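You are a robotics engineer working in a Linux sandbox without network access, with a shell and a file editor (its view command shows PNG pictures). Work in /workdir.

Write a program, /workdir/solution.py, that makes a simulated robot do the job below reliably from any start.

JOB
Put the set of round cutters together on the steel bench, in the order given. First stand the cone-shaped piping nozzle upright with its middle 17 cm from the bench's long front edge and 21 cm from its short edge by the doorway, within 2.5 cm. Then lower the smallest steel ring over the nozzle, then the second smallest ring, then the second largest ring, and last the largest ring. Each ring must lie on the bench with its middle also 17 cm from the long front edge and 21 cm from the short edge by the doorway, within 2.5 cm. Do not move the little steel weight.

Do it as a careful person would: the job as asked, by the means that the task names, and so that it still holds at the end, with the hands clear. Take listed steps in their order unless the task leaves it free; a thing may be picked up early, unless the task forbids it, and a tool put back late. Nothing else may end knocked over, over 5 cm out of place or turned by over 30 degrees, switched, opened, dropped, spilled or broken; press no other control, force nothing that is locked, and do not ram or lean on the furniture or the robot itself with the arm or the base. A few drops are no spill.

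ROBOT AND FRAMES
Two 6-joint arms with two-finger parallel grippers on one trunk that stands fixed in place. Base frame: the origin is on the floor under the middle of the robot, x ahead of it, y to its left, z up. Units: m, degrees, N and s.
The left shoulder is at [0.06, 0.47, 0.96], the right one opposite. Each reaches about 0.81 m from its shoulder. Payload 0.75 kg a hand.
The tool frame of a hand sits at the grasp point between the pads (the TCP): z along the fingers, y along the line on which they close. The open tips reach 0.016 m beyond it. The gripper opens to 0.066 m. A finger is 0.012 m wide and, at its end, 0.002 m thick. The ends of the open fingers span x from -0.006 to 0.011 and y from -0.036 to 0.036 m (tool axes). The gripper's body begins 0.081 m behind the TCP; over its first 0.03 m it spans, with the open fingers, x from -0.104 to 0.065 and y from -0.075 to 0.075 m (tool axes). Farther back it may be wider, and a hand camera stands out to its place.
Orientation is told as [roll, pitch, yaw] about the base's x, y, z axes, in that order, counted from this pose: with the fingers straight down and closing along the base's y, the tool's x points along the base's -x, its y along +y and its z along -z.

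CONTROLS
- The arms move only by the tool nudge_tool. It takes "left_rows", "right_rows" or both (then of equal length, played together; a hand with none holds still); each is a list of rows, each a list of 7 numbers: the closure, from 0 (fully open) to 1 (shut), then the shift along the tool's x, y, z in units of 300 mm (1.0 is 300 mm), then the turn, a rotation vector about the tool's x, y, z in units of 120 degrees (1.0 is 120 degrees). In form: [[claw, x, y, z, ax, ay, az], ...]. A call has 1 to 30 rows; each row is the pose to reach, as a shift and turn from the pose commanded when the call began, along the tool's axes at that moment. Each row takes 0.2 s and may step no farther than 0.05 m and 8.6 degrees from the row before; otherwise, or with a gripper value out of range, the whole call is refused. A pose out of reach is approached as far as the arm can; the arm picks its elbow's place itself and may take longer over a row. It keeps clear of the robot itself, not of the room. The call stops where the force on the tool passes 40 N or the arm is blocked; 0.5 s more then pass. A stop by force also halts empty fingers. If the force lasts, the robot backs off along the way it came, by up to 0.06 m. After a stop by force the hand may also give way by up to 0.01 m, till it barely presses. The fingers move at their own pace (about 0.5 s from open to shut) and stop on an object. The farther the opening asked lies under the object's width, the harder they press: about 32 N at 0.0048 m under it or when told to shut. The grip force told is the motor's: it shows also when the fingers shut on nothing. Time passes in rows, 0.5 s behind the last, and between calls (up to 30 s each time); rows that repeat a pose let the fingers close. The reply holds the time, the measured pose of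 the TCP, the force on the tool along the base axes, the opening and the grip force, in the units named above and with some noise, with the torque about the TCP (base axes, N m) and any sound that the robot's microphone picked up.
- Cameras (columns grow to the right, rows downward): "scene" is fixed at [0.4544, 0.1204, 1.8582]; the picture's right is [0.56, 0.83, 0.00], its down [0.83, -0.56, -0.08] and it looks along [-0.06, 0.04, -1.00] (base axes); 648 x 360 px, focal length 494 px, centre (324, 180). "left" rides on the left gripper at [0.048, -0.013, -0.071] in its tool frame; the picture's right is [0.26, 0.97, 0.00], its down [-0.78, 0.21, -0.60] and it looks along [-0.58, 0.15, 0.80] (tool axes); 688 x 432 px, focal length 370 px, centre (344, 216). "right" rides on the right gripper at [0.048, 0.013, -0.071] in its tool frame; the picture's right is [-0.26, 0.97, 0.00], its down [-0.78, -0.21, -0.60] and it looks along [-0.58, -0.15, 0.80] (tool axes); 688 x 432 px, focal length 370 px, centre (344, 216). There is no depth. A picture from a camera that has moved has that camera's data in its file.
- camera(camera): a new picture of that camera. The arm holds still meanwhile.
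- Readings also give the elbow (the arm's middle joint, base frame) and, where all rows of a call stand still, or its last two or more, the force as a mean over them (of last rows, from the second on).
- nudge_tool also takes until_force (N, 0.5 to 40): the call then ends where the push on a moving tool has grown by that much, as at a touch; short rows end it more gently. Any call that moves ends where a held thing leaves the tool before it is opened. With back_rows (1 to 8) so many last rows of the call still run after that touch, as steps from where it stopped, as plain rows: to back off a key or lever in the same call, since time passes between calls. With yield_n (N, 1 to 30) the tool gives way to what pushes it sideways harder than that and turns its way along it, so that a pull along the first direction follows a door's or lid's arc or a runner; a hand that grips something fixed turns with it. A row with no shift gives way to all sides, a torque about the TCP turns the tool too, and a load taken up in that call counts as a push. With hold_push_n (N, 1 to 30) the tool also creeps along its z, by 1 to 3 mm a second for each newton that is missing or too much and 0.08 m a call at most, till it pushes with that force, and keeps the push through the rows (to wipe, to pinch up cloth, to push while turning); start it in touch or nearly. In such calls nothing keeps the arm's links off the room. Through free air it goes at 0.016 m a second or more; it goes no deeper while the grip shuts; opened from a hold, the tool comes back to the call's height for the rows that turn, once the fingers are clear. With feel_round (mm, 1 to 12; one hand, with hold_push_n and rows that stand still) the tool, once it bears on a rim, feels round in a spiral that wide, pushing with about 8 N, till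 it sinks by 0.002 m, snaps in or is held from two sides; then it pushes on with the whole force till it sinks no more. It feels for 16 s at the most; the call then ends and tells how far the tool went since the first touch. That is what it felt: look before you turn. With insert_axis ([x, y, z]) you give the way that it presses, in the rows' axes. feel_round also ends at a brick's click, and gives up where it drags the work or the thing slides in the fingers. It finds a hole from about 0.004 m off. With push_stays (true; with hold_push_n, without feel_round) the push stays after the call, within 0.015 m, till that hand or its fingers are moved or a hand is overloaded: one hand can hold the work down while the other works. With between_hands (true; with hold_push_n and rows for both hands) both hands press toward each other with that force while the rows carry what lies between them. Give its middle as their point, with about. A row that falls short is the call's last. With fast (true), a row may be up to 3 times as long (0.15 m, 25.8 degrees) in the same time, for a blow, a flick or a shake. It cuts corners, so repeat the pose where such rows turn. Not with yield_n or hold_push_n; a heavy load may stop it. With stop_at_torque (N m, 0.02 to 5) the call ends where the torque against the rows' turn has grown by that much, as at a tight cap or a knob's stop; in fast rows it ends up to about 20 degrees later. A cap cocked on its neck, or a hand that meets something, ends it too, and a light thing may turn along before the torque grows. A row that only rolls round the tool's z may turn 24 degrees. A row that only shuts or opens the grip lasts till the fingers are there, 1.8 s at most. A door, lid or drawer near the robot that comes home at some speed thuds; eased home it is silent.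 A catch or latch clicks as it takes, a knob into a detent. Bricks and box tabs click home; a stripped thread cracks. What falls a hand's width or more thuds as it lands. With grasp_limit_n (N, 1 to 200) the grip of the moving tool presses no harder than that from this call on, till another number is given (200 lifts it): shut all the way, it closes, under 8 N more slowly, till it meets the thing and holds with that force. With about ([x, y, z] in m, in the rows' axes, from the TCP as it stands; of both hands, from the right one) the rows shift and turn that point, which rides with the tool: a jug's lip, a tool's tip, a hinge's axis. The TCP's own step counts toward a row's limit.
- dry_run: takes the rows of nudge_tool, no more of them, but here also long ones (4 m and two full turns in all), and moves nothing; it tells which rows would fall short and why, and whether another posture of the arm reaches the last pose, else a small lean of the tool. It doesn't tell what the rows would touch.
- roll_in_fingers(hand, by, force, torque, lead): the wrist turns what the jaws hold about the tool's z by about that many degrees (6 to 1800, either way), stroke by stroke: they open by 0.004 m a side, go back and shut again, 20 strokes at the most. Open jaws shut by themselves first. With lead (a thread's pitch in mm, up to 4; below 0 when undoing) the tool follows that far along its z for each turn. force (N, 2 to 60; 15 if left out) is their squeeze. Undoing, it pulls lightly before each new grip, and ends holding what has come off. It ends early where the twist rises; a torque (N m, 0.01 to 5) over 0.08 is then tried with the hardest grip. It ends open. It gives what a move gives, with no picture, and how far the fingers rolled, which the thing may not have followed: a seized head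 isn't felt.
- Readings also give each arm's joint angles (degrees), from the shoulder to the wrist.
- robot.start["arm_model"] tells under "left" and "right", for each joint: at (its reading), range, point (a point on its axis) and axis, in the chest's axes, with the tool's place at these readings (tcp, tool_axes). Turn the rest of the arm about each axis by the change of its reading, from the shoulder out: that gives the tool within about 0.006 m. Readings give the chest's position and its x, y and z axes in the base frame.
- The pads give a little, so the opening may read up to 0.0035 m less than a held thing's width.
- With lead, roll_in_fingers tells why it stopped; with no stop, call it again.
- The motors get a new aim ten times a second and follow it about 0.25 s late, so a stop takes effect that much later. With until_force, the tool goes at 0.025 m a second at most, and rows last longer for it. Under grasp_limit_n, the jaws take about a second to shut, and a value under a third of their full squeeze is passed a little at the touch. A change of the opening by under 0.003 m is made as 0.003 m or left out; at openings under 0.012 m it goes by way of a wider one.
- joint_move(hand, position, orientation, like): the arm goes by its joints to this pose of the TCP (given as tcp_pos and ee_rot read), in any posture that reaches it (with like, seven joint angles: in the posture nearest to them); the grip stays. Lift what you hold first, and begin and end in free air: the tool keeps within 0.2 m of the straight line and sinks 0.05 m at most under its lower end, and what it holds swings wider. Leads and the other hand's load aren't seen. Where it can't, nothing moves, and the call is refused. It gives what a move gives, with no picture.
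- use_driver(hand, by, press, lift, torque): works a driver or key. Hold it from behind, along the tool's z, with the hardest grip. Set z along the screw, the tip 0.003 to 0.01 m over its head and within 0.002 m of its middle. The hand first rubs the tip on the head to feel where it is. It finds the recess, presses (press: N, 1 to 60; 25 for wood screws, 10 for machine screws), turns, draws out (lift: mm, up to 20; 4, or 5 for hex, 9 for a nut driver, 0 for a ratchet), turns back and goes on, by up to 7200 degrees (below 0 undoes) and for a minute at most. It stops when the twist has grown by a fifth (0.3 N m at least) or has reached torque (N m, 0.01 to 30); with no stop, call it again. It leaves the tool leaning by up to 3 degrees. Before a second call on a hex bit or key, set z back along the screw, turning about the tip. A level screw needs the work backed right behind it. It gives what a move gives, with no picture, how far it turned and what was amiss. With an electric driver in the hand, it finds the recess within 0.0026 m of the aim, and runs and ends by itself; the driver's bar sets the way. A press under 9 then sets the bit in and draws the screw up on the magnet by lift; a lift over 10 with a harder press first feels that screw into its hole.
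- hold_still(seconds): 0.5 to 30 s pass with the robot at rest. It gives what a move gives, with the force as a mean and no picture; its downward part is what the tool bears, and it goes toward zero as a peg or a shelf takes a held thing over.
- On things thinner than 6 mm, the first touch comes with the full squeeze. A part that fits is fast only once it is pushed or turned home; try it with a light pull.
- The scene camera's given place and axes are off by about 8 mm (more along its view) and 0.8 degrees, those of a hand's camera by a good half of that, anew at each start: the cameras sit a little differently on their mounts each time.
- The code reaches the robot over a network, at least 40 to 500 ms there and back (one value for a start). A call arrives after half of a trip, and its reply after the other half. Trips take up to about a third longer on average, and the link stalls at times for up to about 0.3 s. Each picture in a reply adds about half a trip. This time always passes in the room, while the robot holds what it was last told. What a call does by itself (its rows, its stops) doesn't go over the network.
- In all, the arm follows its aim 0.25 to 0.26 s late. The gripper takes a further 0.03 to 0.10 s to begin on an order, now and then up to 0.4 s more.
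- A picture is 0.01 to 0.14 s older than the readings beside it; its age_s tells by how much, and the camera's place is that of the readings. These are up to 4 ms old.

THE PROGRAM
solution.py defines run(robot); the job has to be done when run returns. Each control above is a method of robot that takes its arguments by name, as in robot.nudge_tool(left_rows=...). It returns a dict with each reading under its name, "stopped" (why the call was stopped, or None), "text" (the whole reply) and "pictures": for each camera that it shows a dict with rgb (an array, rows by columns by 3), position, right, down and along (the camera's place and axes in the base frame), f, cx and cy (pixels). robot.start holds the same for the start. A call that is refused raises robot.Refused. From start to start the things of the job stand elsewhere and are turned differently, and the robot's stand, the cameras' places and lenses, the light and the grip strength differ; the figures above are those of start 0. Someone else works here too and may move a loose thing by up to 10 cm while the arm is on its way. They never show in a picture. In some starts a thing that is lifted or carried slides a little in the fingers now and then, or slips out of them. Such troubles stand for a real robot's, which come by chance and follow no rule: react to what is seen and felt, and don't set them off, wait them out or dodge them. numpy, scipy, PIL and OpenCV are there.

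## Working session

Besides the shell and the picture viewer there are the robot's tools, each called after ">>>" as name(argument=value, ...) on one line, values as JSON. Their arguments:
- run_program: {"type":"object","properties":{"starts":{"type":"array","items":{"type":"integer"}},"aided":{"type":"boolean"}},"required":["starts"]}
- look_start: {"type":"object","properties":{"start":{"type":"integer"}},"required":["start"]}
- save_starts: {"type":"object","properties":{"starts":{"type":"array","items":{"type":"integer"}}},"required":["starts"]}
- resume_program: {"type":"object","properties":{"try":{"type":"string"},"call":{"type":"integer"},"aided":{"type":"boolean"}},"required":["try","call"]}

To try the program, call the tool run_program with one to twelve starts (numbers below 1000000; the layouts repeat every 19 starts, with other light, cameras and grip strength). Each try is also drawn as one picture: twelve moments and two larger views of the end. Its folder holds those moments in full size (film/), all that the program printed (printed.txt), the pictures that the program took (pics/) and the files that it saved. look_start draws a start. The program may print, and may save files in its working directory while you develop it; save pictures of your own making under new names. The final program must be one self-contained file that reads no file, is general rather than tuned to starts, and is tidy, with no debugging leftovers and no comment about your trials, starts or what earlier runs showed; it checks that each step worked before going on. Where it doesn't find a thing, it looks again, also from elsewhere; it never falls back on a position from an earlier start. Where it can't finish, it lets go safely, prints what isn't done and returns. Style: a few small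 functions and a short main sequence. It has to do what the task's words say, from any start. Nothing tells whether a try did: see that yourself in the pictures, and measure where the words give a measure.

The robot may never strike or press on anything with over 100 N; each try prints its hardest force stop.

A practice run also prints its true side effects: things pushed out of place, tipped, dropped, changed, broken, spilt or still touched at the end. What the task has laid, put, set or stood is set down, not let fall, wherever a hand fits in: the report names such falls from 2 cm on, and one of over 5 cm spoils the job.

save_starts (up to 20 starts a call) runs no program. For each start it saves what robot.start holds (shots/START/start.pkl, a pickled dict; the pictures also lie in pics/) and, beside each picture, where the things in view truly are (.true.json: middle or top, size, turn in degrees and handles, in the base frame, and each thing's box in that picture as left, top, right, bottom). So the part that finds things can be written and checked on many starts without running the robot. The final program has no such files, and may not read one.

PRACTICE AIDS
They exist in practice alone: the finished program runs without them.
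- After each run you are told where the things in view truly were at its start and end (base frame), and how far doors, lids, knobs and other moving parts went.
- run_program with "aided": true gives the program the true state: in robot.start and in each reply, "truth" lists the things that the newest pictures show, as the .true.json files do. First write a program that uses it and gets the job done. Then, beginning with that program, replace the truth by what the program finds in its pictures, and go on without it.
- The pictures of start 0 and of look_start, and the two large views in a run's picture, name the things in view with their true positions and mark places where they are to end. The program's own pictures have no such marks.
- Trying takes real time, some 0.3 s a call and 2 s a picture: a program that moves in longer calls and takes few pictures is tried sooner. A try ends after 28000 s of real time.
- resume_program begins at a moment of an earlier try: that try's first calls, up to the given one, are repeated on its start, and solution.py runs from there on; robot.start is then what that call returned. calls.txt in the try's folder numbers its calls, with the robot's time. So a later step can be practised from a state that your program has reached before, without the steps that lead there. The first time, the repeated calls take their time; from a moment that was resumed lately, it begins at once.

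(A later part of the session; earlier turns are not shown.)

```bash
cd /workdir; cat src/a_head.py src/b_vision.py
```

```text
"""Stand the piping nozzle at its place on the steel bench and nest the four rings over it."""
import itertools

import cv2
import numpy as np
from scipy import ndimage
from scipy.linalg import block_diag
from scipy.optimize import linear_sum_assignment
from scipy.spatial.transform import Rotation

BENCH_Z = 0.90
FROM_FRONT, FROM_SIDE, TOLERANCE = 0.17, 0.21, 0.025
CELL = 0.002
PATIENCE = 12  # rounds without progress before the job is given up
LEVEL = 12  # degrees of lean up to which a thing seems to stand level
UP = np.array([0.0, 0.0, 1.0])
TOOL_DOWN = np.diag([-1.0, 1.0, -1.0])


class Trouble(Exception):
    """A step did not go as it should."""


def turn(vector):
    return cv2.Rodrigues(np.array(vector, float))[0]


def turn_between(start, end):
    return Rotation.from_matrix(end @ start.T).as_rotvec()


def yawed(degrees):
    return turn((0, 0, np.radians(degrees)))


def pitched(degrees):
    return turn((0, np.radians(degrees), 0))


def lean(axes):
    """Degrees by which these axes are off upright."""
    return np.degrees(np.arctan2(np.hypot(*axes[:2, 2]), axes[2, 2]))


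def righting(axes):
    """The least turn that stands these axes upright."""
    return np.cross(axes[:, 2], UP) / np.sinc(lean(axes) / 180)


def bearing(vector):
    return np.degrees(np.arctan2(vector[1], vector[0]))


def box(xs, ys, zs):
    """The corners of a box that is given in mm."""
    return np.array([[x, y, z] for x in xs for y in ys for z in zs]) / 1000


def unit(vectors):
    return vectors / (np.linalg.norm(vectors, axis=-1, keepdims=True) + 1e-12)


def apart(a, b):
    """Level distance between two places."""
    return float(np.linalg.norm(a[:2] - b[:2]))


def below(place):
    """The spot on the bench under a place."""
    return np.r_[place[:2], BENCH_Z]


def off_path(place, start, end):
    """Level distance of a place from the straight way between two others."""
    way = (end - start)[:2]
    return apart(place, start + (end - start) * np.clip((place - start)[:2] @ way / (way @ way + 1e-9), 0, 1))


class Pose:
    """A place and three axes (the matrix's columns)."""

    def __init__(self, place, axes=None):
        self.place = np.array(place, float)
        self.axes = np.eye(3) if axes is None else axes

    def __matmul__(self, other):
        return Pose(self.carry(other.place), self.axes @ other.axes)

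    def inverse(self):
        return Pose(-self.axes.T @ self.place, self.axes.T)

    def carry(self, points):
        return self.place + np.asarray(points) @ self.axes.T

    def local(self, points):
        return (points - self.place) @ self.axes

    def moved(self, shift, spin=(0, 0, 0)):
        return Pose(self.place + shift, turn(spin) @ self.axes)

    def gap_to(self, other):
        return np.r_[other.place - self.place, turn_between(self.axes, other.axes)]


# ---------------------------------------------------------------- shapes

class Shape:
    """A round thing, given as (radius, height) from its foot up, in mm, and the degrees it may lean by after a fall."""

    def __init__(self, name, profile, wall=0.0, facets=0, leanings=()):
        self.name, self.wall, self.facets, self.leanings = name, wall / 1000, facets, leanings
        self.radii, self.levels = np.array(profile, float).T / 1000
        self.radius, self.height = self.radii.max(), self.levels[-1]

    def outside(self, points):
        """How far points lie outside the flank."""
        flank = np.interp(points[..., 2], self.levels, self.radii)
        return np.hypot(points[..., 0], points[..., 1]) - flank

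    def skin(self, pose):
        """Points on the thing as it lies at a pose."""
        angles = np.linspace(0, 2 * np.pi, 24, endpoint=False)
        loop = np.c_[np.cos(angles), np.sin(angles), 0 * angles]
        return pose.carry(np.vstack([loop * np.interp(z, self.levels, self.radii) + UP * z
                                     for z in (0, 0.7 * self.height, self.height)]))

    def middle(self, pose):
        return pose.carry(UP * self.height / 2)

    def resting(self, place, leaning, heading):
        """The pose in which it touches the bench with its middle over a place, its top leaning toward a heading."""
        pose = Pose(np.zeros(3), yawed(heading) @ pitched(leaning) @ yawed(180))
        return pose.moved(place - np.r_[self.middle(pose)[:2], self.skin(pose)[:, 2].min()])

    def hides(self, points, eye):
        """Which points the wall hides from the eye."""
        rays = eye - points
        first, last = np.sort(([[0], [self.height]] - points[:, 2]) / (rays[:, 2] + 1e-12), axis=0).clip(0, 1)
        nearest = np.clip(-(points * rays)[:, :2].sum(1) / (rays[:, :2] ** 2).sum(1), first, last)
        gaps = self.outside(points + np.array([first, nearest, last])[..., None] * rays)
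        return (gaps.min(0) < 0.001) & (np.maximum(gaps[0], gaps[2]) > -0.0025) & (last - first > 0.007)

    def outline(self, eye, hollow=True):
        """Points on the edges seen from the eye, their directions and half widths."""
        sides = self.facets or 48
        angles = np.arange(sides + 1) * 2 * np.pi / sides
        outward = np.c_[np.cos(angles), np.sin(angles), 0 * angles]
        loops = [outward * r + UP * z for r, z in zip(self.radii, self.levels)]
        facing = [(np.cross(np.diff(low, axis=0), (high - low)[1:]) * (eye - low[1:])).sum(1) > 0
                  for low, high in zip(loops, loops[1:])]

        def rim(loop, drawn=np.s_[:], half_width=0.0):
            return segments(loop[:-1][drawn], loop[1:][drawn], eye, min(0.004, loop[0, 0] / 4.5), half_width)

        parts = [rim(loop, below != above) for loop, below, above in zip(loops[1:], facing, facing[1:])]
        for end, beyond in ((0, eye[2] < 0), (-1, eye[2] > self.height)):
            if beyond:
                parts.append(rim(loops[end] - outward * self.wall / 2, half_width=self.wall / 2))
                continue
            inside = rim(loops[end] - outward * self.wall, ~facing[end] & (hollow and self.wall > 0))
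            exits = inside[:, :3] + (eye - inside[:, :3]) * self.height / (abs(eye[2] - self.levels[end]) + 1e-9)
            parts += [rim(loops[end], facing[end]), inside[self.outside(exits) < -self.wall - 0.001]]
        for low, high, faces in zip(loops, loops[1:], facing):
            drawn = faces | np.roll(faces, 1) if self.facets else faces != np.roll(faces, 1)
            parts.append(segments(low[:-1][drawn], high[:-1][drawn], eye, 0.0035))
        return np.vstack(parts)


def segments(starts, ends, eye, spacing, half_width=0.0):
    """Rows of (point, direction, half width) along straight edges, evenly spaced as the eye sees them."""
    lengths = np.linalg.norm(np.cross(ends - starts, unit(eye - starts)), axis=1)
    marks = np.arange(spacing / 2, lengths.sum(), spacing)
    edge, shares = np.divmod(np.interp(marks, np.r_[0, lengths.cumsum()], np.arange(len(lengths) + 1)), 1)
    starts, ways = starts[edge.astype(int)], (ends - starts)[edge.astype(int)]
    return np.c_[starts + shares[:, None] * ways, unit(ways), np.full(len(marks), half_width)]


class Nest:
    """Shapes that stand round each other, each at its pose in the nest's axes; only the smallest ring shows its inner foot."""

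    def __init__(self, parts):
        self.parts = parts

    def outline(self, eye):
        rows = []
        for shape, at in self.parts:
            edges = shape.outline(at.local(eye), hollow=shape is RINGS[0])
            edges[:, :3], edges[:, 3:6] = at.carry(edges[:, :3]), edges[:, 3:6] @ at.axes.T
            for other, there in self.parts:
                if other is not shape:
                    edges = edges[~other.hides(there.local(edges[:, :3]), there.local(eye))]
            rows.append(edges)
        return np.vstack(rows)


class Fingers:
    """The outline of both fingers in the tool's axes."""
    TIP, HEEL, PALM, BACK_TIP, BACK = np.array(
        [[8.7, 0, 16], [-0.9, 0, 16], [-13.7, 3.4, -20], [8.7, 2.7, 16], [16.25, 17.7, -20]]) / 1000
    BLADE = np.vstack([TIP, HEEL, BACK_TIP, box([-24], (7, 27), [-48]), box([20.4], (6, 26), [-40])])
    KNUCKLE = np.vstack([box([x], (6, 28), [z]) for x, z in ((-24, -48), (18, -35), (24, -39), (30, -47), (33, -58))])
    BOXES = [box((-3, 10), (0, 6), (8, 16)), box((-7, 12), (0, 11), (-3, 8)), box((-14, 16), (0, 18), (-20, -3)),
             box((-24, 24), (3, 27), (-40, -20)), box((-24, 32), (7, 27), (-72, -40))]

    def __init__(self, opening):
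        self.opening = opening

    def both(self, points):
        return [(points + [0, self.opening / 2, 0]) * [1, side, 1] for side in (1, -1)]

    def bodies(self):
        """Convex bodies that cover the fingers."""
        return self.both(self.BLADE) + self.both(self.KNUCKLE)

    def outline(self, eye):
        parts = []
        for tip, heel, palm, back_tip, back in self.both(
                np.array([self.TIP, self.HEEL, self.PALM, self.BACK_TIP, self.BACK])):
            parts += [segments(tip[None], heel[None], eye, 0.0013),
                      segments(np.array([heel, back_tip]), np.array([palm, back]), eye, 0.002)]
        return np.vstack(parts)


NOZZLE = Shape('nozzle', [(12, 0), (12, 5), (4.2, 42)], wall=1.2, facets=7, leanings=[101])
RINGS = [Shape(f'{size} mm ring', [(size / 2 - 0.2, 0), (size / 2 - 0.2, 30)], wall=1.2, leanings=[25, 90])
         for size in (44, 54, 64, 74)]
WEIGHT = Shape('weight', [(10, 0), (10, 17), (7, 27)])
BOWL = Shape('bowl', [(45, 0), (78, 38), (85, 76)], wall=2.0)
ORDER = [NOZZLE] + RINGS


# ---------------------------------------------------------------- seeing

class View:
    """A picture with its camera, its edges and what hides parts of it."""
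    BINS = 12

    def __init__(self, picture, correction=Pose(np.zeros(3))):
        axes = np.array([picture[key] for key in ('right', 'down', 'along')], float).T
        self.camera = correction @ Pose(picture['position'], Rotation.from_matrix(axes).as_matrix())
        self.focal, self.centre = picture['f'], np.array([picture['cx'], picture['cy']]) - 0.5
        self.rgb = picture['rgb']
        grey = np.sqrt(picture['rgb'].astype(np.float32).mean(2) + 4)
        detail = cv2.GaussianBlur(grey, (0, 0), 0.7) - cv2.GaussianBlur(grey, (0, 0), 3)
        slope = np.dstack([cv2.Sobel(detail, -1, 1, 0), cv2.Sobel(detail, -1, 0, 1)])
        self.slope = slope / (5 * np.percentile(np.linalg.norm(slope, axis=2), 30) + 0.1)
        self.clear = np.ones(grey.shape, np.uint8)
        self.screens, self.spread = [], {}

    def pixels(self, points):
        seen = self.camera.local(points)
        return self.centre + self.focal * seen[..., :2] / np.maximum(seen[..., 2:], 1e-3)

    def block(self, points, margin):
        """Leave out the part of the picture that a convex body covers."""
        hull = cv2.convexHull(np.clip(self.pixels(points), -5000, 5000).astype(np.int32))
        cv2.fillConvexPoly(self.clear, hull, 0)
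        cv2.polylines(self.clear, [hull], True, 0, 2 * margin)

    def sample(self, image, pixels):
        return cv2.remap(image, pixels.astype(np.float32), None, cv2.INTER_LINEAR)

    def edges_near(self, reach):
        """Per edge direction, how strong an edge lies within so many pixels."""
        if reach not in self.spread:
            power = (self.slope ** 2).sum(2)
            maps = []
            for angle in np.arange(self.BINS) * np.pi / self.BINS:
                along = (self.slope @ np.float32([np.cos(angle), np.sin(angle)])) ** 2 / (power + 1e-6)
                strength = cv2.GaussianBlur(along ** 4 * power / (power + 1), (0, 0), 1.0)
                disc = cv2.getStructuringElement(cv2.MORPH_ELLIPSE, (2 * reach + 1,) * 2)
                maps.append(np.where(self.clear, cv2.GaussianBlur(cv2.dilate(strength, disc), (0, 0), 0.3 + reach / 2), 0.3))
            self.spread[reach] = np.pad(np.float32(maps), ((0, 0), (1, 1), (1, 1)), constant_values=0.3)
        return self.spread[reach]

    def trace(self, shape, pose):
        """A shape's edges at a pose: points, pixels, normals, half widths, and which are in sight."""
        edges = shape.outline(pose.local(self.camera.place))
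        points, ways = pose.carry(edges[:, :3]), edges[:, 3:6] @ pose.axes.T
        pixels = self.pixels(points)
        normals = unit(self.pixels(points + 1e-4 * ways) - pixels)[:, ::-1] * [1, -1]
        across = np.cross(ways, pose.axes[:, 2]) * edges[:, 6:]
        widths = np.abs(((self.pixels(points + across) - pixels) * normals).sum(1))
        widths = np.where(edges[:, 6] > 0, np.hypot(widths, 1.0), 0)
        visible = self.sample(self.clear, pixels[None])[0] > 0
        visible &= (np.abs(pixels - self.centre) < self.centre - 3).all(1)
        for other, at in self.screens:
            visible &= ~other.hides(at.local(points), at.local(self.camera.place))
        return points, pixels, normals, widths, visible

    def nearest_edges(self, pixels, normals, widths, reach):
        """For each point, the offset along its normal to the best edge, and that edge's worth."""
        steps = np.arange(-reach, reach + 0.01, 0.25)
        strength = worth = 0
        for side in (-1, 1):
            spots = pixels[:, None] + (steps + side * widths[:, None])[..., None] * normals[:, None]
            slope = self.sample(self.slope, spots)
            along = (slope * normals[:, None]).sum(2) ** 2
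            power = (slope ** 2).sum(2) + 1e-9
            strength = strength + (along / power) ** 2 * along ** 0.25
            worth = worth + (along / power) ** 2 * along / (along + 1) / 2
        best = (strength * (1 - 0.35 * (steps / reach) ** 2)).argmax(1)
        return steps[best], worth[np.arange(len(best)), best]


class Sighting:
    """Where a shape was found, the share of it in sight, and how well edges bear it out."""

    def __init__(self, pose, share=0.0, support=0.0, strain=0.0):
        self.pose, self.share, self.support = pose, share, support
        self.score = (support - 0.3) * np.sqrt(share) - 0.004 * strain


def refine(view, shape, pose, guess, spread, reaches):
    """Pull a shape's outline onto the picture's edges, held to a guess within its spread."""
    firmness = np.linalg.inv(spread @ spread.T)
    for reach in reaches:
        points, pixels, normals, widths, visible = view.trace(shape, pose)
        if visible.sum() < 12:
            return Sighting(pose)
        offsets, worth = view.nearest_edges(pixels, normals, widths, reach)
        moves = [np.tile(axis, (len(points), 1)) for axis in np.eye(3)]
        moves += [np.cross(axis, points - pose.place) for axis in np.eye(3)]
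        rates = np.array([((view.pixels(points + 1e-5 * move) - pixels) * normals).sum(1) / 1e-5 for move in moves]).T
        step = np.zeros(6)
        for _ in range(4):
            weights = visible * worth / (1 + ((offsets - rates @ step) / (0.3 * reach)) ** 2) / (0.5 + 0.2 * reach) ** 2
            step = np.linalg.solve(rates.T @ (rates * weights[:, None]) + firmness,
                                   rates.T @ (weights * offsets) + firmness @ pose.gap_to(guess))
        pose = pose.moved(step[:3], step[3:])
    support = (worth * np.exp(-(offsets - rates @ step) ** 2 / 2))[visible].mean()
    return Sighting(pose, visible.mean(), support, pose.gap_to(guess) @ firmness @ pose.gap_to(guess))


def rough_scores(view, shape, guess, changes, reach):
    """How well edges fit the shape for each change (shift, turn) of the guess."""
    points, _, normals, _, visible = view.trace(shape, guess)
    for other, at in view.screens:
        keep = ~other.hides(at.local(points), at.local(view.camera.place))
        points, normals = points[keep], normals[keep]
    every = len(points) // 70 + 1
    arms, normals = points[::every] - guess.place, normals[::every]
    if not len(arms):
        return np.zeros(len(changes))
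    bins = np.round(np.arctan2(normals[:, 1], normals[:, 0]) / np.pi * view.BINS).astype(int) % view.BINS
    maps = view.edges_near(reach)
    pixels = view.pixels(guess.place + changes[:, None, :3] + arms @ Rotation.from_rotvec(-changes[:, 3:]).as_matrix())
    columns, rows = np.clip(pixels + 1.5, 0, [maps.shape[2] - 1, maps.shape[1] - 1]).astype(int).transpose(2, 0, 1)
    return maps[bins, rows, columns].mean(1)


def find(view, shape, guess, doubt, tries=8):
    """The best sighting of a shape near a guess; doubt is in m level and upward, and in degrees of lean and spin."""
    level, upward, leaning, spin = doubt
    spread = block_diag(np.diag([level, level, upward]), guess.axes * np.radians([leaning, leaning, spin]))
    scale = np.linalg.norm(guess.place - view.camera.place) / view.focal
    chance = np.random.default_rng(0)
    draws = 1.2 * chance.normal(size=(int(np.clip(8 * (level / scale) ** 2, 1500, 30000)), 6))
    for reach, keep in ((4, 150), (4, 60), (2, 40)):
        scores = rough_scores(view, shape, guess, draws @ spread.T, reach) - 0.002 * (draws ** 2).sum(1)
        best = draws[np.argsort(-scores)[:keep]]
        jitter = reach * np.array([scale, scale, 1.5 * scale, 0.007, 0.007, 0.05]) / np.linalg.norm(spread, axis=0)
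        draws = np.vstack([best, np.repeat(best, 20, 0) + chance.normal(size=(20 * keep, 6)) * np.minimum(jitter, 0.5)])
    starts = [np.zeros(6)]
    for change in best @ spread.T:
        if len(starts) < tries and all(np.linalg.norm((change - other)[:3]) > 6 * scale for other in starts):
            starts.append(change)
    sightings = [refine(view, shape, guess.moved(start[:3], start[3:]), guess, spread, (6, 4, 3, 2, 2)) for start in starts]
    best = max(sightings, key=lambda sighting: sighting.score)
    return refine(view, shape, best.pose, guess, spread, (3, 2, 2, 1.5, 1.5))
```

```bash
cd /workdir; cat src/f_job.py
```

```text
# ---------------------------------------------------------------- looking with the hand

# How far off a guess may be: metres level and upward, and degrees of lean.
ANYWHERE, ROUGH, NEAR, CLOSE = (0.03, 0.006, 10), (0.016, 0.007, 3), (0.007, 0.004, 2), (0.003, 0.003, 1.5)
ON_BENCH, BESIDE, NUDGED = (0.016, 0.003, 1), (0.004, 0.0005, 0.1), (0.0015, 0.001, 0.1)
HELD, SLID, HOME, DROPPED = (0.003, 0.003, 3), (0.005, 0.005, 10), (0.006, 0.0015, 0.7), (0.02, 0.003, 7)


def sighting(view, shape, guess, doubt):
    return find(view, shape, guess, (*doubt, 20 if shape is NOZZLE else 0.01))


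def sight(view, shape, guess, doubt, share=0.15, support=0.45):
    """The pose of a shape near a guess, or None if the picture does not show it there."""
    seen = sighting(view, shape, guess, doubt)
    plain = seen.support > support and seen.share > share
    return seen.pose if plain and abs(seen.pose.place[2] - guess.place[2]) < 0.002 + 2 * doubt[1] else None


def nested(shape):
    """A shape as it shows in the nest."""
    return shape if shape is NOZZLE else Nest([(shape, Pose(np.zeros(3)))])


def is_lookalike(view, pose):
    """Whether what was taken for the nozzle looks more like the weight or the flank of a ring."""
    spot = Pose(NOZZLE.middle(pose) * [1, 1, 0] + UP * NOZZLE.skin(pose)[:, 2].min())
    support = sighting(view, NOZZLE, pose, CLOSE).support
    rivals = [(shape, sight(view, shape, spot, ROUGH if shape in RINGS else NEAR, 0.5, support))
              for shape in [WEIGHT] + RINGS * int(support < 0.7)]
    return any(rival and apart(rival.place, spot.place) < shape.radius + 0.004 for shape, rival in rivals)


def ways_to_lie(shape, place):
    return [Pose(place)] + [shape.resting(place, leaning, heading) for leaning in shape.leanings for heading in range(0, 360, 30)]


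def likeliest(shape, sightings, floor):
    """The pose of the best sighting that does not reach below a floor, or None."""
    possible = [seen for seen in sightings if seen.score > 0.25 and seen.share > 0.5 and shape.skin(seen.pose)[:, 2].min() > floor]
    return max(possible, key=lambda seen: seen.score).pose if possible else None


def seek(view, shape, place):
    """The pose of a shape about a place, however it has come to lie, or None."""
    return likeliest(shape, [sighting(view, shape, guess, ANYWHERE) for guess in ways_to_lie(shape, place)], place[2] - 0.014)


def seek_at_nest(view, ring, place):
    """The pose of a ring that lies round the nest, on it or beside it, or None."""
    home = sighting(view, nested(ring), Pose(place), HOME)
    guesses = ways_to_lie(ring, place) + [Pose(place + ring.height * UP)] if home.support < 0.75 else []
    return likeliest(ring, [home] + [sighting(view, ring, guess, DROPPED) for guess in guesses], place[2] - 0.005)


def views_of(arm, place, axes):
    """Pictures of a place on the bench, from one side and then from another."""
    for shift in ([0, 0, 0], [0.012, 0.025, -0.04]):
        arm.travel(hover(place, axes) @ Pose(shift))
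        yield arm.look()


def inspect(arm, shape, expected, axes):
    """Find a shape where it is expected or near there; tells its pose as the arm has it, or None."""
    guess = expected.moved(arm.offset)
    place = below(shape.middle(guess)) + arm.offset[2] * UP
    for view in views_of(arm, place, axes):
        pose = sight(view, shape, guess, ROUGH, 0.5) or seek(view, shape, place)
        if pose and not (shape is NOZZLE and is_lookalike(view, pose)):
            return arm.level_by(pose)
    return None


def read_nest(arm, placed, place, axes):
    """Look at the things that were put together; tells the pose of each one that is there, from the outermost in."""
    best = {}
    for view in views_of(arm, place + arm.offset, axes):
        found, guess = {}, Pose(place + arm.offset)
        for shape in placed[::-1]:
            pose = sight(view, nested(shape), guess, BESIDE if found else ON_BENCH, 0.15 if found else 0.5)
            if pose:
                found[shape] = guess = pose
                view.screens.append((shape, pose))
            elif not found:
                break
        best = max(best, found, key=len)
        if len(best) == len(placed):
            break
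    return best


def follow_nest(view, found, doubt):
    """Find the nest again, first as a whole and then its outermost thing by itself; tells the new poses."""
    outer, before = next(iter(found.items()))
    parts = [(shape, before.inverse() @ pose) for shape, pose in found.items()]
    whole = sight(view, Nest(parts), before, doubt, 0.1)
    if whole is None:
        raise Trouble('the nest is not seen through the ring in the hand')
    return {shape: whole @ at for shape, at in parts} | {outer: sight(view, nested(outer), whole, NUDGED) or whole}


# ---------------------------------------------------------------- handling

class Carry:
    """One thing on its way in one hand."""
    OVER_RINGS, OVER_TIP = 0.04, NOZZLE.height + 0.014
    LIGHT, FIRM = 7, 200  # newtons of grip; a hard squeeze can shoot the cone out of the fingers

    def __init__(self, plan, others):
        self.plan, self.arm, self.shape, self.axes = plan, plan.arm, plan.shape, plan.putting
        self.hold, self.origin, self.height = hold_of(plan.shape, plan.tilt, plan.side), None, self.OVER_RINGS
        if any(other is NOZZLE and off_path(place, plan.start.place, plan.end.place) < plan.shape.radius + 0.02
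               for other, place in others):
            self.height = self.OVER_TIP

    @property
    def pose(self):
        return self.arm.tool @ self.hold

    def at(self, pose, height=0.0, axes=None):
        """The tool pose that has the thing so high over a pose."""
        return holding(self.hold, pose.moved(height * UP), self.axes if axes is None else axes)

    def grasp(self, pose):
        """The tool pose that grips the thing at a pose, with the fingertips off the bench."""
        tool = self.at(pose, 0, self.plan.taking)
        room = tool.carry(hand_parts(gape(self.shape)))[..., 2].min() - self.shape.skin(pose)[:, 2].min()
        return tool.moved(UP * max(0, 0.001 - room))

    def take(self, pose):
        """Grip the thing that was seen at a pose, and lift it."""
        arm, shape = self.arm, self.shape
        arm.grip(gape(shape))
        arm.travel(self.grasp(pose) @ Pose([0, 0, -0.045]))
        arm.settle(self.grasp(pose) @ Pose([0, 0, -0.03]), within=0.003)
        pose = sight(arm.look(), shape, pose, CLOSE)
        if pose is None:
            raise Trouble(f'the {shape.name} is no longer where it was')
        arm.settle(self.grasp(pose), within=0.002)
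        arm.grip(0, grasp_limit_n=self.LIGHT if shape is NOZZLE else self.FIRM)
        if not self.gripped():
            raise Trouble(f'the fingers did not get the {shape.name}')
        self.origin, self.hold = pose, arm.tool.inverse() @ pose
        arm.move(arm.tool.moved(self.height * UP), pace=0.015)

    def gripped(self):
        """Whether the fingers stand as far apart as the thing is thick."""
        width = 2 * self.shape.radius
        least, most = (0.0005, 0.007) if is_wide(self.shape) else (min(width - 0.008, width * 0.8 - 0.01), width + 0.003)
        return least < self.arm.opening < most

    def check(self):
        """See how the thing sits in the fingers; tells the picture."""
        view = self.arm.look()
        held, slid = (sighting(view, self.shape, self.pose, doubt) for doubt in (HELD, SLID))
        seen = slid if slid.score > held.score + 0.025 else held
        if seen.support < 0.3 or not self.gripped():
            raise Trouble(f'the {self.shape.name} is not seen in the hand')
        self.hold = self.arm.tool.inverse() @ seen.pose
        view.screens.append((self.shape, seen.pose))
        return view

    def sink(self, tool):
        """Go down to a tool pose in short steps; tells whether nothing bore the thing on the way."""
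        left, before = self.arm.tool.place[2] - tool.place[2], np.inf
        while 0.0025 < left < before - 0.002:
            self.arm.move(tool.moved(UP * max(0, left - 0.005)), pace=0.005)
            left, before = self.arm.tool.place[2] - tool.place[2], left
        return left < 0.005

    def touch_down(self):
        """Sink straight down till the bench bears the thing."""
        if self.sink(self.arm.tool.moved(-0.04 * UP)):
            raise Trouble(f'the {self.shape.name} finds no support')

    def set_down(self, pose):
        """Carry the thing to a pose and set it on the bench."""
        self.arm.move(*self.arm.way(self.arm.tool, self.at(pose, self.height)))
        self.check()
        self.arm.settle(self.at(pose, 0.016), within=0.002)
        self.touch_down()

    def bring_over(self, nest, inner):
        """Carry a ring up to the nest, and then over the nozzle's tip."""
        short = nest.moved((self.shape.radius + inner.radius + 0.01) * unit(self.origin.place - nest.place))
        self.arm.move(*self.arm.way(self.arm.tool, self.at(short, self.height)), self.at(short, self.OVER_TIP))
        self.check()
        self.arm.move(self.at(short, self.OVER_TIP), self.at(nest, self.OVER_TIP), pace=0.015)

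    def look_through(self, found, doubt):
        """See the ring and, through it, the things of the nest; tells their poses."""
        found = follow_nest(self.check(), found, doubt)
        if lean(next(iter(found.values())).axes.T @ self.pose.axes) > LEVEL:
            raise Trouble(f'the {self.shape.name} has turned in the fingers')
        return found

    def thread(self, rim, found):
        """Sink a ring past a rim, a pinched one till the fingertips are just above that; tells whether it went, and level."""
        tool = self.at(rim, -0.02)
        if is_wide(self.shape):
            tool = tool.moved(UP * (rim.place[2] + 0.002 - tool.carry(Fingers.BLADE)[:, 2].min()))
        if not self.sink(tool):
            return False
        view = self.arm.look()
        view.screens += found.items()
        return lean((sight(view, self.shape, self.pose, SLID, support=0.65) or rim).axes) < LEVEL

    def lower_over(self, found):
        """Lower a ring round the things of the nest; where it catches, lift it and come down a little turned and aside."""
        inner = next(iter(found))
        self.bring_over(found[inner], inner)
        for count in range(7):
            found = self.look_through(found, NEAR)
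            self.sink(self.at(found[inner], inner.height + 0.008))
            found = self.look_through(found, CLOSE)
            if self.thread(found[inner].moved(yawed(144 * count) @ [0.0004 * count, 0, inner.height]), found):
                return None if is_wide(self.shape) else self.touch_down()
            turned = yawed((12, -12, 0)[count % 3]) @ self.plan.putting
            self.axes = turned if self.arm.strain(self.at(found[inner], 0, turned)) < np.inf else self.plan.putting
            self.arm.move(self.at(found[inner], self.OVER_TIP), pace=0.015)
        raise Trouble(f'the {self.shape.name} does not go over the {inner.name}')

    def put_away(self):
        """Set the thing where it came from, or aside if it did not stand there, as long as the fingers have it."""
        if self.origin and self.gripped():
            pose, axes = (self.origin, self.plan.taking) if self.plan.nests else (self.plan.end.moved(self.arm.offset), None)
            raised = self.arm.tool.moved(UP * max(0, self.OVER_TIP + pose.place[2] - self.pose.place[2]))
            self.arm.move(raised, *self.arm.way(raised, self.at(pose, self.OVER_TIP, axes)), self.at(pose, 0.02, axes), pace=0.015)
            self.touch_down()

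    def let_go(self):
        self.arm.grip(max(self.arm.opening, 0.014 if is_wide(self.shape) else gape(self.shape)))
        self.arm.move(self.arm.tool @ Pose([0, 0, -0.05]), pace=0.015)
        self.arm.grip(Arm.SPAN)


# ---------------------------------------------------------------- the job

class Job:
    """What has been put together so far, and where the other things were last seen or looked for in vain."""

    def __init__(self, robot):
        self.robot, self.corner, self.viewpoint = robot, None, None
        self.placed, self.in_place, self.failed = [], [], []
        self.arms = [Arm(robot, side) for side in ('left', 'right')]
        self.last, self.misses, self.slack = {}, [], 0.008
        for arm in self.arms:
            arm.calibrate(robot.start['pictures'][arm.side])

    def survey(self):
        """Park the arms and look at the bench from above."""
        for arm in self.arms:
            arm.park()
        view = View(self.robot.camera(camera='scene')['pictures']['scene'])
        for link in self.arms[0].links() + self.arms[1].links():
            view.block(link, 2)
        self.corner = self.corner or find_corner(view)
        return Survey(view, self.corner, self.placed)

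    def lead(self, survey, shape):
        """The most likely pose of a shape among those that were searched least."""
        last = self.last.get(shape, Pose(survey.goal))
        spots = [Pose(place) for place in survey.places_of(shape)]
        near = [spot for spot in spots if apart(spot.place, last.place) < 0.12 or shape not in self.last]
        round_about = [Pose(below(last.place) + yawed(yaw) @ [far, 0, 0]) for far in (0.08, 0.18) for yaw in range(0, 360, 60)]
        poses = near[:2 * (lean(last.axes) < LEVEL)] + [last] + near + spots
        poses += [pose for pose in round_about if (self.corner.local(pose.place)[:2] > 0.02).all()]
        return min(poses, key=lambda pose: sum(apart(pose.place, miss) < 0.015 for miss in self.misses))

    def align(self, offset):
        """Take note of how far the arms' readings lie from what the picture from above tells."""
        for arm in self.arms:
            arm.offset = offset

    def locate(self, survey, shape, aside):
        """Find a shape with a hand's camera; tells the plan for it and its pose as that arm has it."""
        expected = self.lead(survey, shape)
        self.misses.append(expected.place)
        for _ in range(3):
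            on_nest = bool(self.placed) and apart(shape.middle(expected), survey.nest) < shape.radius + self.placed[-1].radius
            plan = plan_move(self.arms, survey, shape, expected, aside or on_nest, self.failed)
            pose = inspect(plan.arm, shape, expected, plan.taking)
            if pose is None:
                break
            seen = self.last[shape] = pose.moved(-plan.arm.offset)
            alike = lean(expected.axes.T @ seen.axes) < LEVEL
            surveyed = any(np.array_equal(expected.place, place) for place in survey.places_of(shape))
            if alike and np.linalg.norm(seen.place - expected.place) < 0.022:
                self.align(pose.place - expected.place if surveyed else plan.arm.offset)
                self.misses.clear()
                return plan, pose
            if alike and surveyed and not self.placed and np.linalg.norm(pose.place - expected.place) < 0.055:
                self.align(pose.place - expected.place)
                self.misses.clear()
                raise Trouble(f'the cameras differ on the place of the {shape.name}; looking again')
            expected = seen
        raise Trouble(f'the {shape.name} is not where it seemed to be')

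    def check_nest(self, survey):
        """See that all that was placed still lies together; tells the pose of each, from the outermost in."""
        arm, axes = self.viewpoint
        found = read_nest(arm, self.placed, survey.nest, axes)
        if not found or len(self.placed) == 2 > len(found):
            lost = self.placed[0 if found else -1]
            self.placed, self.last[lost] = ORDER[:ORDER.index(lost)], Pose(survey.nest)
            raise Trouble(f'the {lost.name} is not in its place')
        self.align(found[self.placed[-1]].place - survey.nest)
        self.in_place = [shape for shape, pose in found.items() if apart(pose.place - arm.offset, survey.goal) < TOLERANCE]
        return found

    def confirm(self, survey, ring):
        """See how a ring lies that was let go at the nest, and count it as placed if it lies round that."""
        arm, axes = self.viewpoint
        place = survey.nest + arm.offset
        pose = next(filter(None, (seek_at_nest(view, ring, place) for view in views_of(arm, place, axes))), None)
        if pose:
            self.last[ring] = pose.moved(-arm.offset)
            self.placed += [ring] * survey.is_home(self.last[ring])

    def move(self, survey, plan, pose):
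        """Take a thing that was seen at a pose to where the plan has it end."""
        shape, found = plan.shape, None
        if plan.nests and self.placed:
            self.viewpoint = plan.arm, plan.putting
            found = self.check_nest(survey)
        carry = Carry(plan, survey.others(shape, plan.start.place, not plan.nests))
        try:
            carry.take(pose)
            if found:
                carry.lower_over(found)
            else:
                carry.set_down(plan.end.moved(plan.arm.offset))
                self.placed += [shape] * plan.nests
        except Trouble:
            self.failed.append(plan)
            carry.put_away()
            raise
        finally:
            if carry.origin:
                self.last[shape] = Pose(below(shape.middle(carry.pose) - plan.arm.offset))
            carry.let_go()
            if found and apart(self.last[shape].place, survey.nest) < 0.06:
                self.confirm(survey, shape)

    def step(self):
        """Look at the bench and do the next thing that is to do."""
        survey = self.survey()
        if self.placed == [NOZZLE] and apart(survey.nest, survey.goal) > self.slack:
            self.placed, self.slack = [], self.slack + 0.002
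        elif self.placed == ORDER:
            self.check_nest(survey)
        else:
            due = ORDER[len(self.placed)]
            shape = survey.in_way_of(due) or due
            plan, pose = self.locate(survey, shape, shape is not due)
            if shape is due and survey.is_home(pose.moved(-plan.arm.offset)):
                self.placed.append(shape)
            else:
                self.move(survey, plan, pose)


def attempt(robot, action):
    """Do something and tell of any trouble on the way."""
    try:
        action()
    except (Trouble, robot.Refused) as trouble:
        print(f'Trouble: {trouble}')


def run(robot):
    job, furthest, in_vain = Job(robot), 0, 0
    while len(job.in_place) < len(ORDER) and in_vain < PATIENCE:
        attempt(robot, job.step)
        in_vain = 0 if len(job.placed) > furthest else in_vain + 1
        furthest = max(furthest, len(job.placed))
    for arm in job.arms:
        attempt(robot, arm.park)
    missing = [shape.name for shape in ORDER if shape not in job.in_place]
    print(f'Not done. Not seen in place: {", ".join(missing)}.' if missing else 'Done.')
```

```bash
cd /workdir; cat src/c_arm.py src/d_scene.py
```

```text
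# ---------------------------------------------------------------- the arms

def hand_axes(yaw, tilt):
    """Tool axes with the fingers leaning by tilt toward the heading yaw; a tilt below 0 turns the camera's side up."""
    return yawed(yaw) @ pitched(-tilt) @ TOOL_DOWN


def between(start, end, pace):
    """Poses from start to end, at most pace and a few degrees apart."""
    gap = start.gap_to(end)
    count = int(np.ceil(max(np.linalg.norm(gap[:3]) / pace, np.linalg.norm(gap[3:]) / (2.8 * pace), 1e-6)))
    return [start.moved(gap[:3] * share, gap[3:] * share) for share in np.arange(1, count + 1) / count]


def aloft(pose):
    """The pose drawn back along the fingers till it is above all that stands on the bench."""
    return pose @ Pose([0, 0, max(0, BENCH_Z + 0.125 - pose.place[2]) / min(pose.axes[2, 2], -0.3)])


class Arm:
    """One arm: its model, its readings, and moves that allow for its soft joints."""
    UPPER, FORE, HAND, SPAN = 0.306, 0.300, 0.200, 0.066
    BODY = [box((-22, 22), (-76, 76), (-96, -72)), box((40, 62), (-26, 26), (-92, -71)),
            box((-112, -20), (-24, 24), (-135, -86)), box((-35, 40), (-40, 40), (-200, -96))]
    # Degrees that a joint rests beyond its command after rising and after falling: at no reach, and more per metre.
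    RISEN = np.array([[-0.1, -0.3, 0.0, -0.12, -0.1, -0.1], [0, 1.4, 0, 0, 0, 0]])
    FALLEN = np.array([[0.1, 0.15, 0.55, 0.12, 0.25, 0.1], [0, 4.5, 0, 0, 0, 0]])

    def __init__(self, robot, side):
        self.robot, self.side, self.reading = robot, side, robot.start
        chest = Pose(robot.start['chest position'], np.array(robot.start['chest axes']).T)
        self.shoulder = chest.carry(robot.start['arm_model'][side]['point'][1])
        self.claw, self.aim, self.adrift = 0.0, self.told, True
        # What the pictures tell of the readings' errors: the hand's twist, the camera's seat, the offset from the scene picture.
        self.twist, self.seat, self.offset = np.zeros(3), Pose(np.zeros(3)), np.zeros(3)

    def read(self, name):
        return np.array(self.reading[f'{self.side}_{name}'], float)

    @property
    def opening(self):
        return float(self.read('opening'))

    @property
    def told(self):
        """The tool's pose as the motors tell it."""
        return Pose(self.read('tcp_pos'), Rotation.from_euler('xyz', self.read('ee_rot'), degrees=True).as_matrix() @ TOOL_DOWN)

    @property
    def tool(self):
        return self.twisted(self.told, 1)

    def heading(self, place):
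        return bearing(place - self.shoulder)

    def twisted(self, pose, sense):
        return pose.moved(0, sense * yawed(self.heading(pose.place)) @ self.twist)

    def posture(self, pose):
        """The six joint angles for a pose, or for the nearest one that the arm stretches to."""
        wrist = pose.place - self.HAND * pose.axes[:, 2] - self.shoulder
        far = np.linalg.norm(wrist)
        rise, raised, bent = np.degrees(np.arccos(np.clip(
            [wrist[2] / far, (far ** 2 + self.UPPER ** 2 - self.FORE ** 2) / (2 * far * self.UPPER),
             (far ** 2 - self.UPPER ** 2 - self.FORE ** 2) / (2 * self.UPPER * self.FORE)], -1, 1)))
        hand = (yawed(bearing(wrist)) @ pitched(rise - raised + bent)).T @ pose.axes
        return np.array([bearing(wrist), rise - raised, bent, bearing(hand[:, 2]), lean(hand), bearing(hand[2] * [-1, 1, 1])])

    def chain(self, joints):
        """The places of the elbow and the wrist, and the tool's pose, at these joint angles."""
        upper = Pose(self.shoulder, yawed(joints[0]) @ pitched(joints[1]))
        elbow = upper @ Pose(self.UPPER * UP, pitched(joints[2]))
        wrist = elbow @ Pose(self.FORE * UP, yawed(joints[3]) @ pitched(joints[4]) @ yawed(joints[5]))
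        return elbow.place, wrist.place, wrist @ Pose(self.HAND * UP)

    def strain(self, *poses):
        """How awkward the worst of these poses is for the arm; out of reach it is infinite."""
        worst = 0
        for pose in poses:
            _, _, elbow, forearm, wrist, roll = self.posture(self.twisted(pose.moved(self.offset), -1))
            ease = min(1, (elbow - 16) / 32, (140 - elbow) / 10, (90 - abs(forearm)) / 30,
                       (120 - wrist) / 15, (wrist - 15) / 15, (168 - abs(roll)) / 6)
            if ease < 0:
                return np.inf
            worst = max(worst, 6 * (1 - ease) ** 2 + (lean(-pose.axes) / 45) ** 2 + (forearm / 50) ** 2 + (roll / 400) ** 2)
        return worst

    def send(self, aims, **options):
        """Command a row for each pose."""
        rows = [[self.claw, *(self.aim.local(aim.place) / 0.3).tolist(),
                 *(np.degrees(turn_between(self.aim.axes, aim.axes) @ self.aim.axes) / 120).tolist()] for aim in aims]
        self.reading = self.robot.nudge_tool(**{f'{self.side}_rows': rows}, **options)
        self.aim = aims[-1]
        if self.reading['stopped']:
            self.aim, self.adrift = self.told, True
            raise Trouble(f'the {self.side} arm {self.reading["stopped"]}')

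    def move(self, *poses, pace=0.025):
        """Go straight from pose to pose, leading each joint by what friction holds it back."""
        here, joints, aims = self.told, self.posture(self.told), [self.aim]
        lag = joints - self.posture(self.aim)
        for pose in poses:
            for here in between(here, self.twisted(pose, -1), pace):
                wanted, reach = self.posture(here), np.array([1, apart(here.place, self.shoulder)])
                if np.abs(wanted - joints).max() > 90:
                    raise Trouble(f'the {self.side} wrist does not turn that far')
                band = np.array([reach @ self.RISEN, reach @ self.FALLEN])
                risen, fallen = band - self.adrift * band.mean(0)
                driven = np.abs(wanted - joints) > [0.04, 0.12, 0.06, 0.06, 0.06, 0.1]
                lag[driven] = np.where(wanted > joints, lag.clip(risen - 0.7, risen), lag.clip(fallen, fallen + 0.7))[driven]
                joints[driven] = wanted[driven]
                aims += between(aims[-1], self.chain(joints - lag)[2], 0.048)
            aims += aims[-1:] * 2
        for first in range(1, len(aims), 30):
            self.send(aims[first:first + 30])

    def settle(self, pose, within=0.0015, pace=0.015):
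        """Go to a pose and correct till the tool is there."""
        for _ in range(4):
            self.move(pose, pace=pace)
            miss = np.linalg.norm((pose.place - self.tool.place) * [1, 1, 0.6])
            if miss < within:
                return
        if miss > 0.005:
            raise Trouble(f'something is in the way of the {self.side} hand')

    def way(self, start, end):
        """Poses that lead to the end: straight if the arm can follow, else as its joints would go, but no lower."""
        if self.strain(*between(start, end, 0.03)) < np.inf:
            return [end]
        first, last = self.posture(start), self.posture(end)
        count, least = int(np.abs(last - first).max() / 30) + 1, min(start.place[2], end.place[2])
        poses = [self.chain(first + (last - first) * k / count)[2] for k in range(1, count)]
        return [pose.moved(UP * max(0, least - pose.place[2])) for pose in poses] + [end]

    def travel(self, pose):
        """Go to a pose, passing high over the bench."""
        self.move(aloft(self.tool), *self.way(aloft(self.tool), aloft(pose)), pose, pace=0.04)

    def park(self):
        """Go to the side of the robot, clear of the bench and of the scene camera's view."""
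        place = self.shoulder * [1, 0.96, 1] + [0.18, 0, 0.13]
        pose = Pose(place, hand_axes(self.heading(place), 0))
        if np.linalg.norm(self.tool.place - place) > 0.04 and self.reading is not self.robot.start:
            self.travel(pose)
        if self.adrift:
            self.reading = self.robot.joint_move(hand=self.side, position=place.tolist(), orientation=[0, 0, self.heading(place)],
                                                 like=list(self.robot.start[f'{self.side}_joint angles']))
            self.adrift = bool(self.reading['stopped'])
            self.aim = self.told if self.adrift else pose

    def grip(self, opening, **options):
        """Open or shut the fingers on the spot."""
        self.claw = float(np.clip(1 - opening / self.SPAN, 0, 1))
        self.send([self.aim] * 4, **options)

    def links(self):
        """Convex bodies that cover the arm."""
        elbow, wrist, _ = self.chain(self.posture(self.told))
        cube = box((-45, 45), (-45, 45), (-45, 45))
        limbs = [np.vstack([cube + elbow, cube + end]) for end in (self.shoulder, wrist)]
        return limbs + [self.tool.carry(part) for part in self.BODY + Fingers(self.opening).bodies()]

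    def calibrate(self, picture):
        """Find how the hand's camera sits, from the open fingers in its picture."""
        seen = find(View(picture), Fingers(self.SPAN), self.told, (0.004, 0.005, 0.01, 0.01))
        self.seat = seen.pose.inverse() @ self.told

    def look(self):
        """A new picture from the hand, with the fingers left out."""
        view = View(self.robot.camera(camera=self.side)['pictures'][self.side], self.tool @ self.seat @ self.told.inverse())
        for finger in Fingers(self.opening).bodies():
            view.block(self.tool.carry(finger), 4)
        return view

    def level_by(self, pose):
        """Correct the hand's twist by a thing that stands level; tells that thing's corrected pose."""
        in_hand = self.tool.inverse() @ pose
        twist = self.twist + righting(pose.axes) @ yawed(self.heading(self.tool.place))
        if np.linalg.norm(twist) < np.radians(LEVEL):
            self.twist = twist
        return self.tool @ in_hand


# ---------------------------------------------------------------- the bench from above

def bench_grid(frame, xs, ys):
    return frame.carry(np.dstack([*np.meshgrid(xs, ys, indexing='ij'), np.zeros((len(xs), len(ys)))]))


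def peaks(scores, size, count):
    """The cells of the highest local maxima."""
    cells = np.argwhere(scores == ndimage.maximum_filter(scores, size, mode='wrap'))
    return [tuple(cell) for cell in cells[np.argsort(-scores[tuple(cells.T)])[:count]]]


def pattern_of(shape, lean):
    """How a shape shows from above, leaning so many cells per metre of height, as layers and a window."""
    cells = np.dstack(np.mgrid[-32:33, -32:33]) @ [1, 1j] + 1e-6
    slices = [(cells - lean * (level - 0.015), (np.interp(level, shape.levels, shape.radii) - shape.wall / 2) / CELL)
              for level in np.linspace(0, shape.height, 9)]
    gaps = np.array([abs(offsets) - radius for offsets, radius in slices])
    ways = np.array([(offsets / abs(offsets)) ** 2 for offsets, _ in slices])
    outside, inside = gaps.min(0), 1 / (1 + np.exp(gaps.min(0)))
    if shape in RINGS:
        edges = np.exp(-gaps[-1] ** 2 / 3) * ways[-1] + 0.6 * np.exp(-gaps[0] ** 2 / 3) * ways[0]
        wall, window = (outside < 0) & (gaps.max(0) > 0), outside < 5
        shine, shade = (0.5 - gaps[-1] ** 2 / 1.5) * np.exp(-gaps[-1] ** 2 / 1.5), -0.2 * (wall + inside)
    else:
        edges = 0.6 * np.exp(-outside ** 2 / 3) * np.take_along_axis(ways, gaps.argmin(0)[None], 0)[0]
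        wall, window = 2 * inside, outside < 8
        shine, shade = 0 * inside, -0.15 / (1 + np.exp(outside / 2 - 1)) + (0.3 if shape is WEIGHT else -0.1) * inside
    layers = [edges.real, edges.imag, np.maximum(abs(edges), 0.4 * wall) / 2, shine, shade]
    return np.float32(np.dstack(layers) * window[..., None]), np.float32(window)


class Overhead:
    """The scene picture laid flat, as layers: edge directions, edge strength, bright lines and shade."""

    def __init__(self, view):
        self.view, self.grid = view, bench_grid(Pose([0.086, -0.664, BENCH_Z]), np.arange(464) * CELL, np.arange(764) * CELL)
        pixels = view.pixels(self.grid + 0.015 * UP).astype(np.float32)
        grey = np.log(np.float32(view.rgb).mean(2) + 8)
        grey = cv2.remap(grey, pixels, None, cv2.INTER_CUBIC, borderMode=cv2.BORDER_REPLICATE)
        self.seen = view.sample(view.clear, pixels) > 0
        by_x, by_y = np.gradient(cv2.GaussianBlur(grey, (0, 0), 0.6))
        (xx, xy), yy = np.gradient(by_x), np.gradient(by_y, axis=1)
        edges = (by_x + 1j * by_y) ** 2 + (xx - yy + 2j * xy) * (xx + yy)
        noise = 30 * np.percentile(abs(edges)[self.seen], 30) + 1e-6
        edges /= abs(edges) + noise
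        shade = cv2.GaussianBlur(grey, (0, 0), 1) - (cv2.medianBlur(np.uint8(45 * grey), 61) + 0.5) / 45
        layers = [edges.real, edges.imag, abs(edges) / 2, -np.tanh((xx + yy) / np.sqrt(noise)) / 2, 0.4 * np.tanh(10 * shade)]
        self.layers = np.float32(np.dstack(layers) * self.seen[..., None])

    def likeness(self, shape):
        """How much each place looks like the shape standing there."""
        scores = np.zeros(self.seen.shape)
        for row, column in 50 * np.argwhere(self.seen[32:-32, 32:-32].reshape(8, 50, 14, 50).any((1, 3))):
            ray = self.grid[row + 57, column + 57] - self.view.camera.place
            pattern, window = pattern_of(shape, -ray[:2] @ [1, 1j] / ray[2] / CELL)
            tile = self.layers[row:row + 114, column:column + 114]
            match = sum(cv2.matchTemplate(tile[..., k], pattern[..., k], cv2.TM_CCORR) for k in range(5))
            power = cv2.matchTemplate((tile ** 2).sum(2), window, cv2.TM_CCORR)
            whole = (pattern ** 2).sum(2)
            shown = cv2.matchTemplate(np.float32(self.seen[row:row + 114, column:column + 114]), whole, cv2.TM_CCORR)
            scores[row + 32:row + 82, column + 32:column + 82] = match / np.sqrt((power + 3) * (0.7 * shown + 0.3 * whole.sum()))
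        return scores

    def keep(self, cells):
        """Leave out all but these cells."""
        self.seen &= cells
        self.layers *= self.seen[..., None]

    def leave_out(self, shape, place):
        ray = place - self.view.camera.place
        for level in (-0.015, shape.height - 0.015):
            self.keep(np.linalg.norm(self.grid - place + level * (ray / ray[2] - UP), axis=2) > shape.radius + 0.004)

    def clutter(self, spread):
        return cv2.GaussianBlur(2 * self.layers[..., 2], (0, 0), spread / CELL)

    def rings(self, rings):
        """The places of those of the rings that are seen, each on a spot of its own, the surest first."""
        if not rings:
            return {}
        scores = np.array([self.likeness(ring) * self.seen for ring in rings])
        spots = [np.s_[row - 6:row + 7, column - 6:column + 7] for row, column in peaks(scores.max(0), 35, 6)]
        table = np.array([[score[spot].max(initial=0) for spot in spots] for score in scores])
        pairs = sorted(zip(*linear_sum_assignment(table, maximize=True)), key=lambda pair: -table[pair])
        return {rings[k]: self.grid[spots[at]][peaks(scores[k][spots[at]], 1, 1)[0]] for k, at in pairs if table[k, at] > 0.36}

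    def nearest(self, shape, place):
        """Where the shape most likely stands, close to a place."""
        scores = self.likeness(shape) - (np.linalg.norm(self.grid - place, axis=2) / 0.08) ** 2
        return self.grid[np.unravel_index(scores.argmax(), scores.shape)]

    def small_things(self):
        """The places of small lone things, the most like the nozzle first."""
        nozzle, weight = self.likeness(NOZZLE), self.likeness(WEIGHT)
        scores = (np.maximum(nozzle, weight) - np.maximum(self.clutter(0.035) - 0.2, 0)) * self.seen
        cells = [cell for cell in peaks(scores, 21, 5) if scores[cell] > 0.38]
        return [self.grid[cell] for cell in sorted(cells, key=lambda cell: 0.5 * weight[cell] - nozzle[cell] - scores[cell] / 2)]

    def free_places(self):
        room = ndimage.distance_transform_edt(self.seen & (self.clutter(0.004) < 0.3)) * CELL
        return self.grid[::15, ::15][room[::15, ::15] > 0.045]


def level_slopes(view, grid):
    """The slopes of brightness and of tint along a grid's two directions, and what of the grid is in sight."""
    pixels = view.pixels(grid)
    colours = np.log(view.sample(np.float32(view.rgb), pixels) + 8)
    seen = cv2.erode(view.sample(view.clear, pixels), np.ones((5, 5))) > 0
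    slopes = []
    for layer, blur in ((colours.mean(2), 0.6), (colours[..., 0] - colours[..., 2], 1.0)):
        by_x, by_y = np.gradient(cv2.GaussianBlur(layer, (0, 0), blur))
        size = np.hypot(by_x, by_y)
        slopes.append(seen * (by_x + 1j * by_y) / np.hypot(size, 4 * np.percentile(size[seen], 30) + 0.01))
    return np.complex64(np.dstack(slopes)), np.float32(seen)


def first_lines(slopes, seen):
    """For a line from each cell along its row: how surely it is a long edge with no other close inside it."""
    def along(cells):
        return cv2.blur(cells, (130, 1), anchor=(0, 0), borderType=cv2.BORDER_CONSTANT)
    strength = np.abs(cv2.blur(slopes, (15, 1))).max(2)
    crest = strength >= cv2.dilate(strength, np.ones((3, 1)))
    edge = cv2.dilate(np.clip(4 * strength - 1, 0, 1) * crest, np.ones((3, 1)))
    support = along(edge * seen) / (along(seen) + 0.1)
    sure = np.clip((support - 0.35) / 0.3, 0, 1)
    return sure - np.roll(cv2.dilate(sure, np.ones((50, 1)), anchor=(0, 0)), -4, 0) + support


def corner_at(view, places, yaw):
    """The best corner whose short edge runs at this yaw: near the robot, and with these places on it."""
    frame, steps = Pose(np.median(places, axis=0), yawed(yaw)), np.arange(-0.45, 0.35, 0.0025)
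    grid = bench_grid(frame, steps, steps)
    slopes, seen = level_slopes(view, grid)
    front, side = first_lines(slopes.real, seen), first_lines(slopes.imag.swapaxes(0, 1), seen.T).T
    lines = 0.7 * np.minimum(front, side) + 0.15 * (front + side)
    held = sum(np.outer(steps < x, steps < y) for x, y, _ in frame.local(places))
    scores = lines + 0.2 * held - np.hypot(grid[..., 0], grid[..., 1])
    cell = np.unravel_index(scores.argmax(), scores.shape)
    return scores[cell] * (lines[cell] > 1), yaw, Pose(grid[cell], frame.axes)


def find_corner(view):
    """The near corner of the bench that the rings lie on, with x along the short edge and y along the front edge."""
    places = np.array(list(Overhead(view).rings(RINGS).values()))
    if not len(places):
        raise Trouble('no ring is seen from above')
    _, yaw, _ = max(corner_at(view, places, yaw) for yaw in np.arange(-134, 45, 2))
    score, _, corner = max(corner_at(view, places, yaw + change) for change in np.arange(-2, 2.1, 0.5))
    if score <= 0:
        raise Trouble("the bench's corner is not seen")
    return corner


def find_bowl(view, corner):
    """The place of the mixing bowl, or None."""
    guesses = bench_grid(corner, [0.2, 0.45], [0.2, 0.45]).reshape(-1, 3)
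    seen = max((find(view, BOWL, Pose(guess), (0.08, 0.001, 0.01, 0.01), 3) for guess in guesses),
               key=lambda sighting: sighting.score)
    return seen.pose.place if seen.score > 0.1 else None


class Survey:
    """What lies where on the bench, given the things that have been put together."""

    def __init__(self, view, corner, placed):
        top = Overhead(view)
        top.keep((corner.local(top.grid)[..., :2] > 0.008).all(2))
        self.goal, self.placed = corner.carry([FROM_FRONT, FROM_SIDE, 0]), list(placed)
        self.nest = top.nearest(placed[-1], self.goal) if placed else self.goal
        self.things = [(shape, self.nest) for shape in placed]
        bowl = find_bowl(view, corner)
        self.things += [] if bowl is None else [(BOWL, bowl)]
        for shape, place in self.things:
            top.leave_out(shape, place)
        self.rings = top.rings([ring for ring in RINGS if ring not in placed])
        for ring, place in self.rings.items():
            top.leave_out(ring, place)
        self.small = top.small_things()
        self.things += list(self.rings.items()) + [(NOZZLE, place) for place in self.small]
        free = [place for place in top.free_places() if 0.09 < apart(place, self.goal) < 0.18]
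        self.free = free[::len(free) // 10 + 1]

    def places_of(self, shape):
        """Where a shape may be, the likeliest place first."""
        return self.small if shape is NOZZLE else [self.rings[shape]] if shape in self.rings else []

    def is_home(self, pose):
        """Whether a ring at this pose lies flat on the bench round the things that were put together."""
        return bool(self.placed and np.linalg.norm(pose.place - self.nest) < 0.02 and lean(pose.axes) < LEVEL)

    def in_way_of(self, shape):
        """A loose ring that leaves no room for a shape at the nest, or None."""
        return next((ring for ring, place in self.rings.items()
                     if ring is not shape and apart(place, self.nest) < ring.radius + shape.radius + 0.012), None)

    def others(self, shape, start, nest=True):
        """All things but the one that lies at the start, with or without those of the nest."""
        return [(other, place) for other, place in self.things
                if (nest if place is self.nest else other is not shape or apart(place, start) > 0.03)]
```

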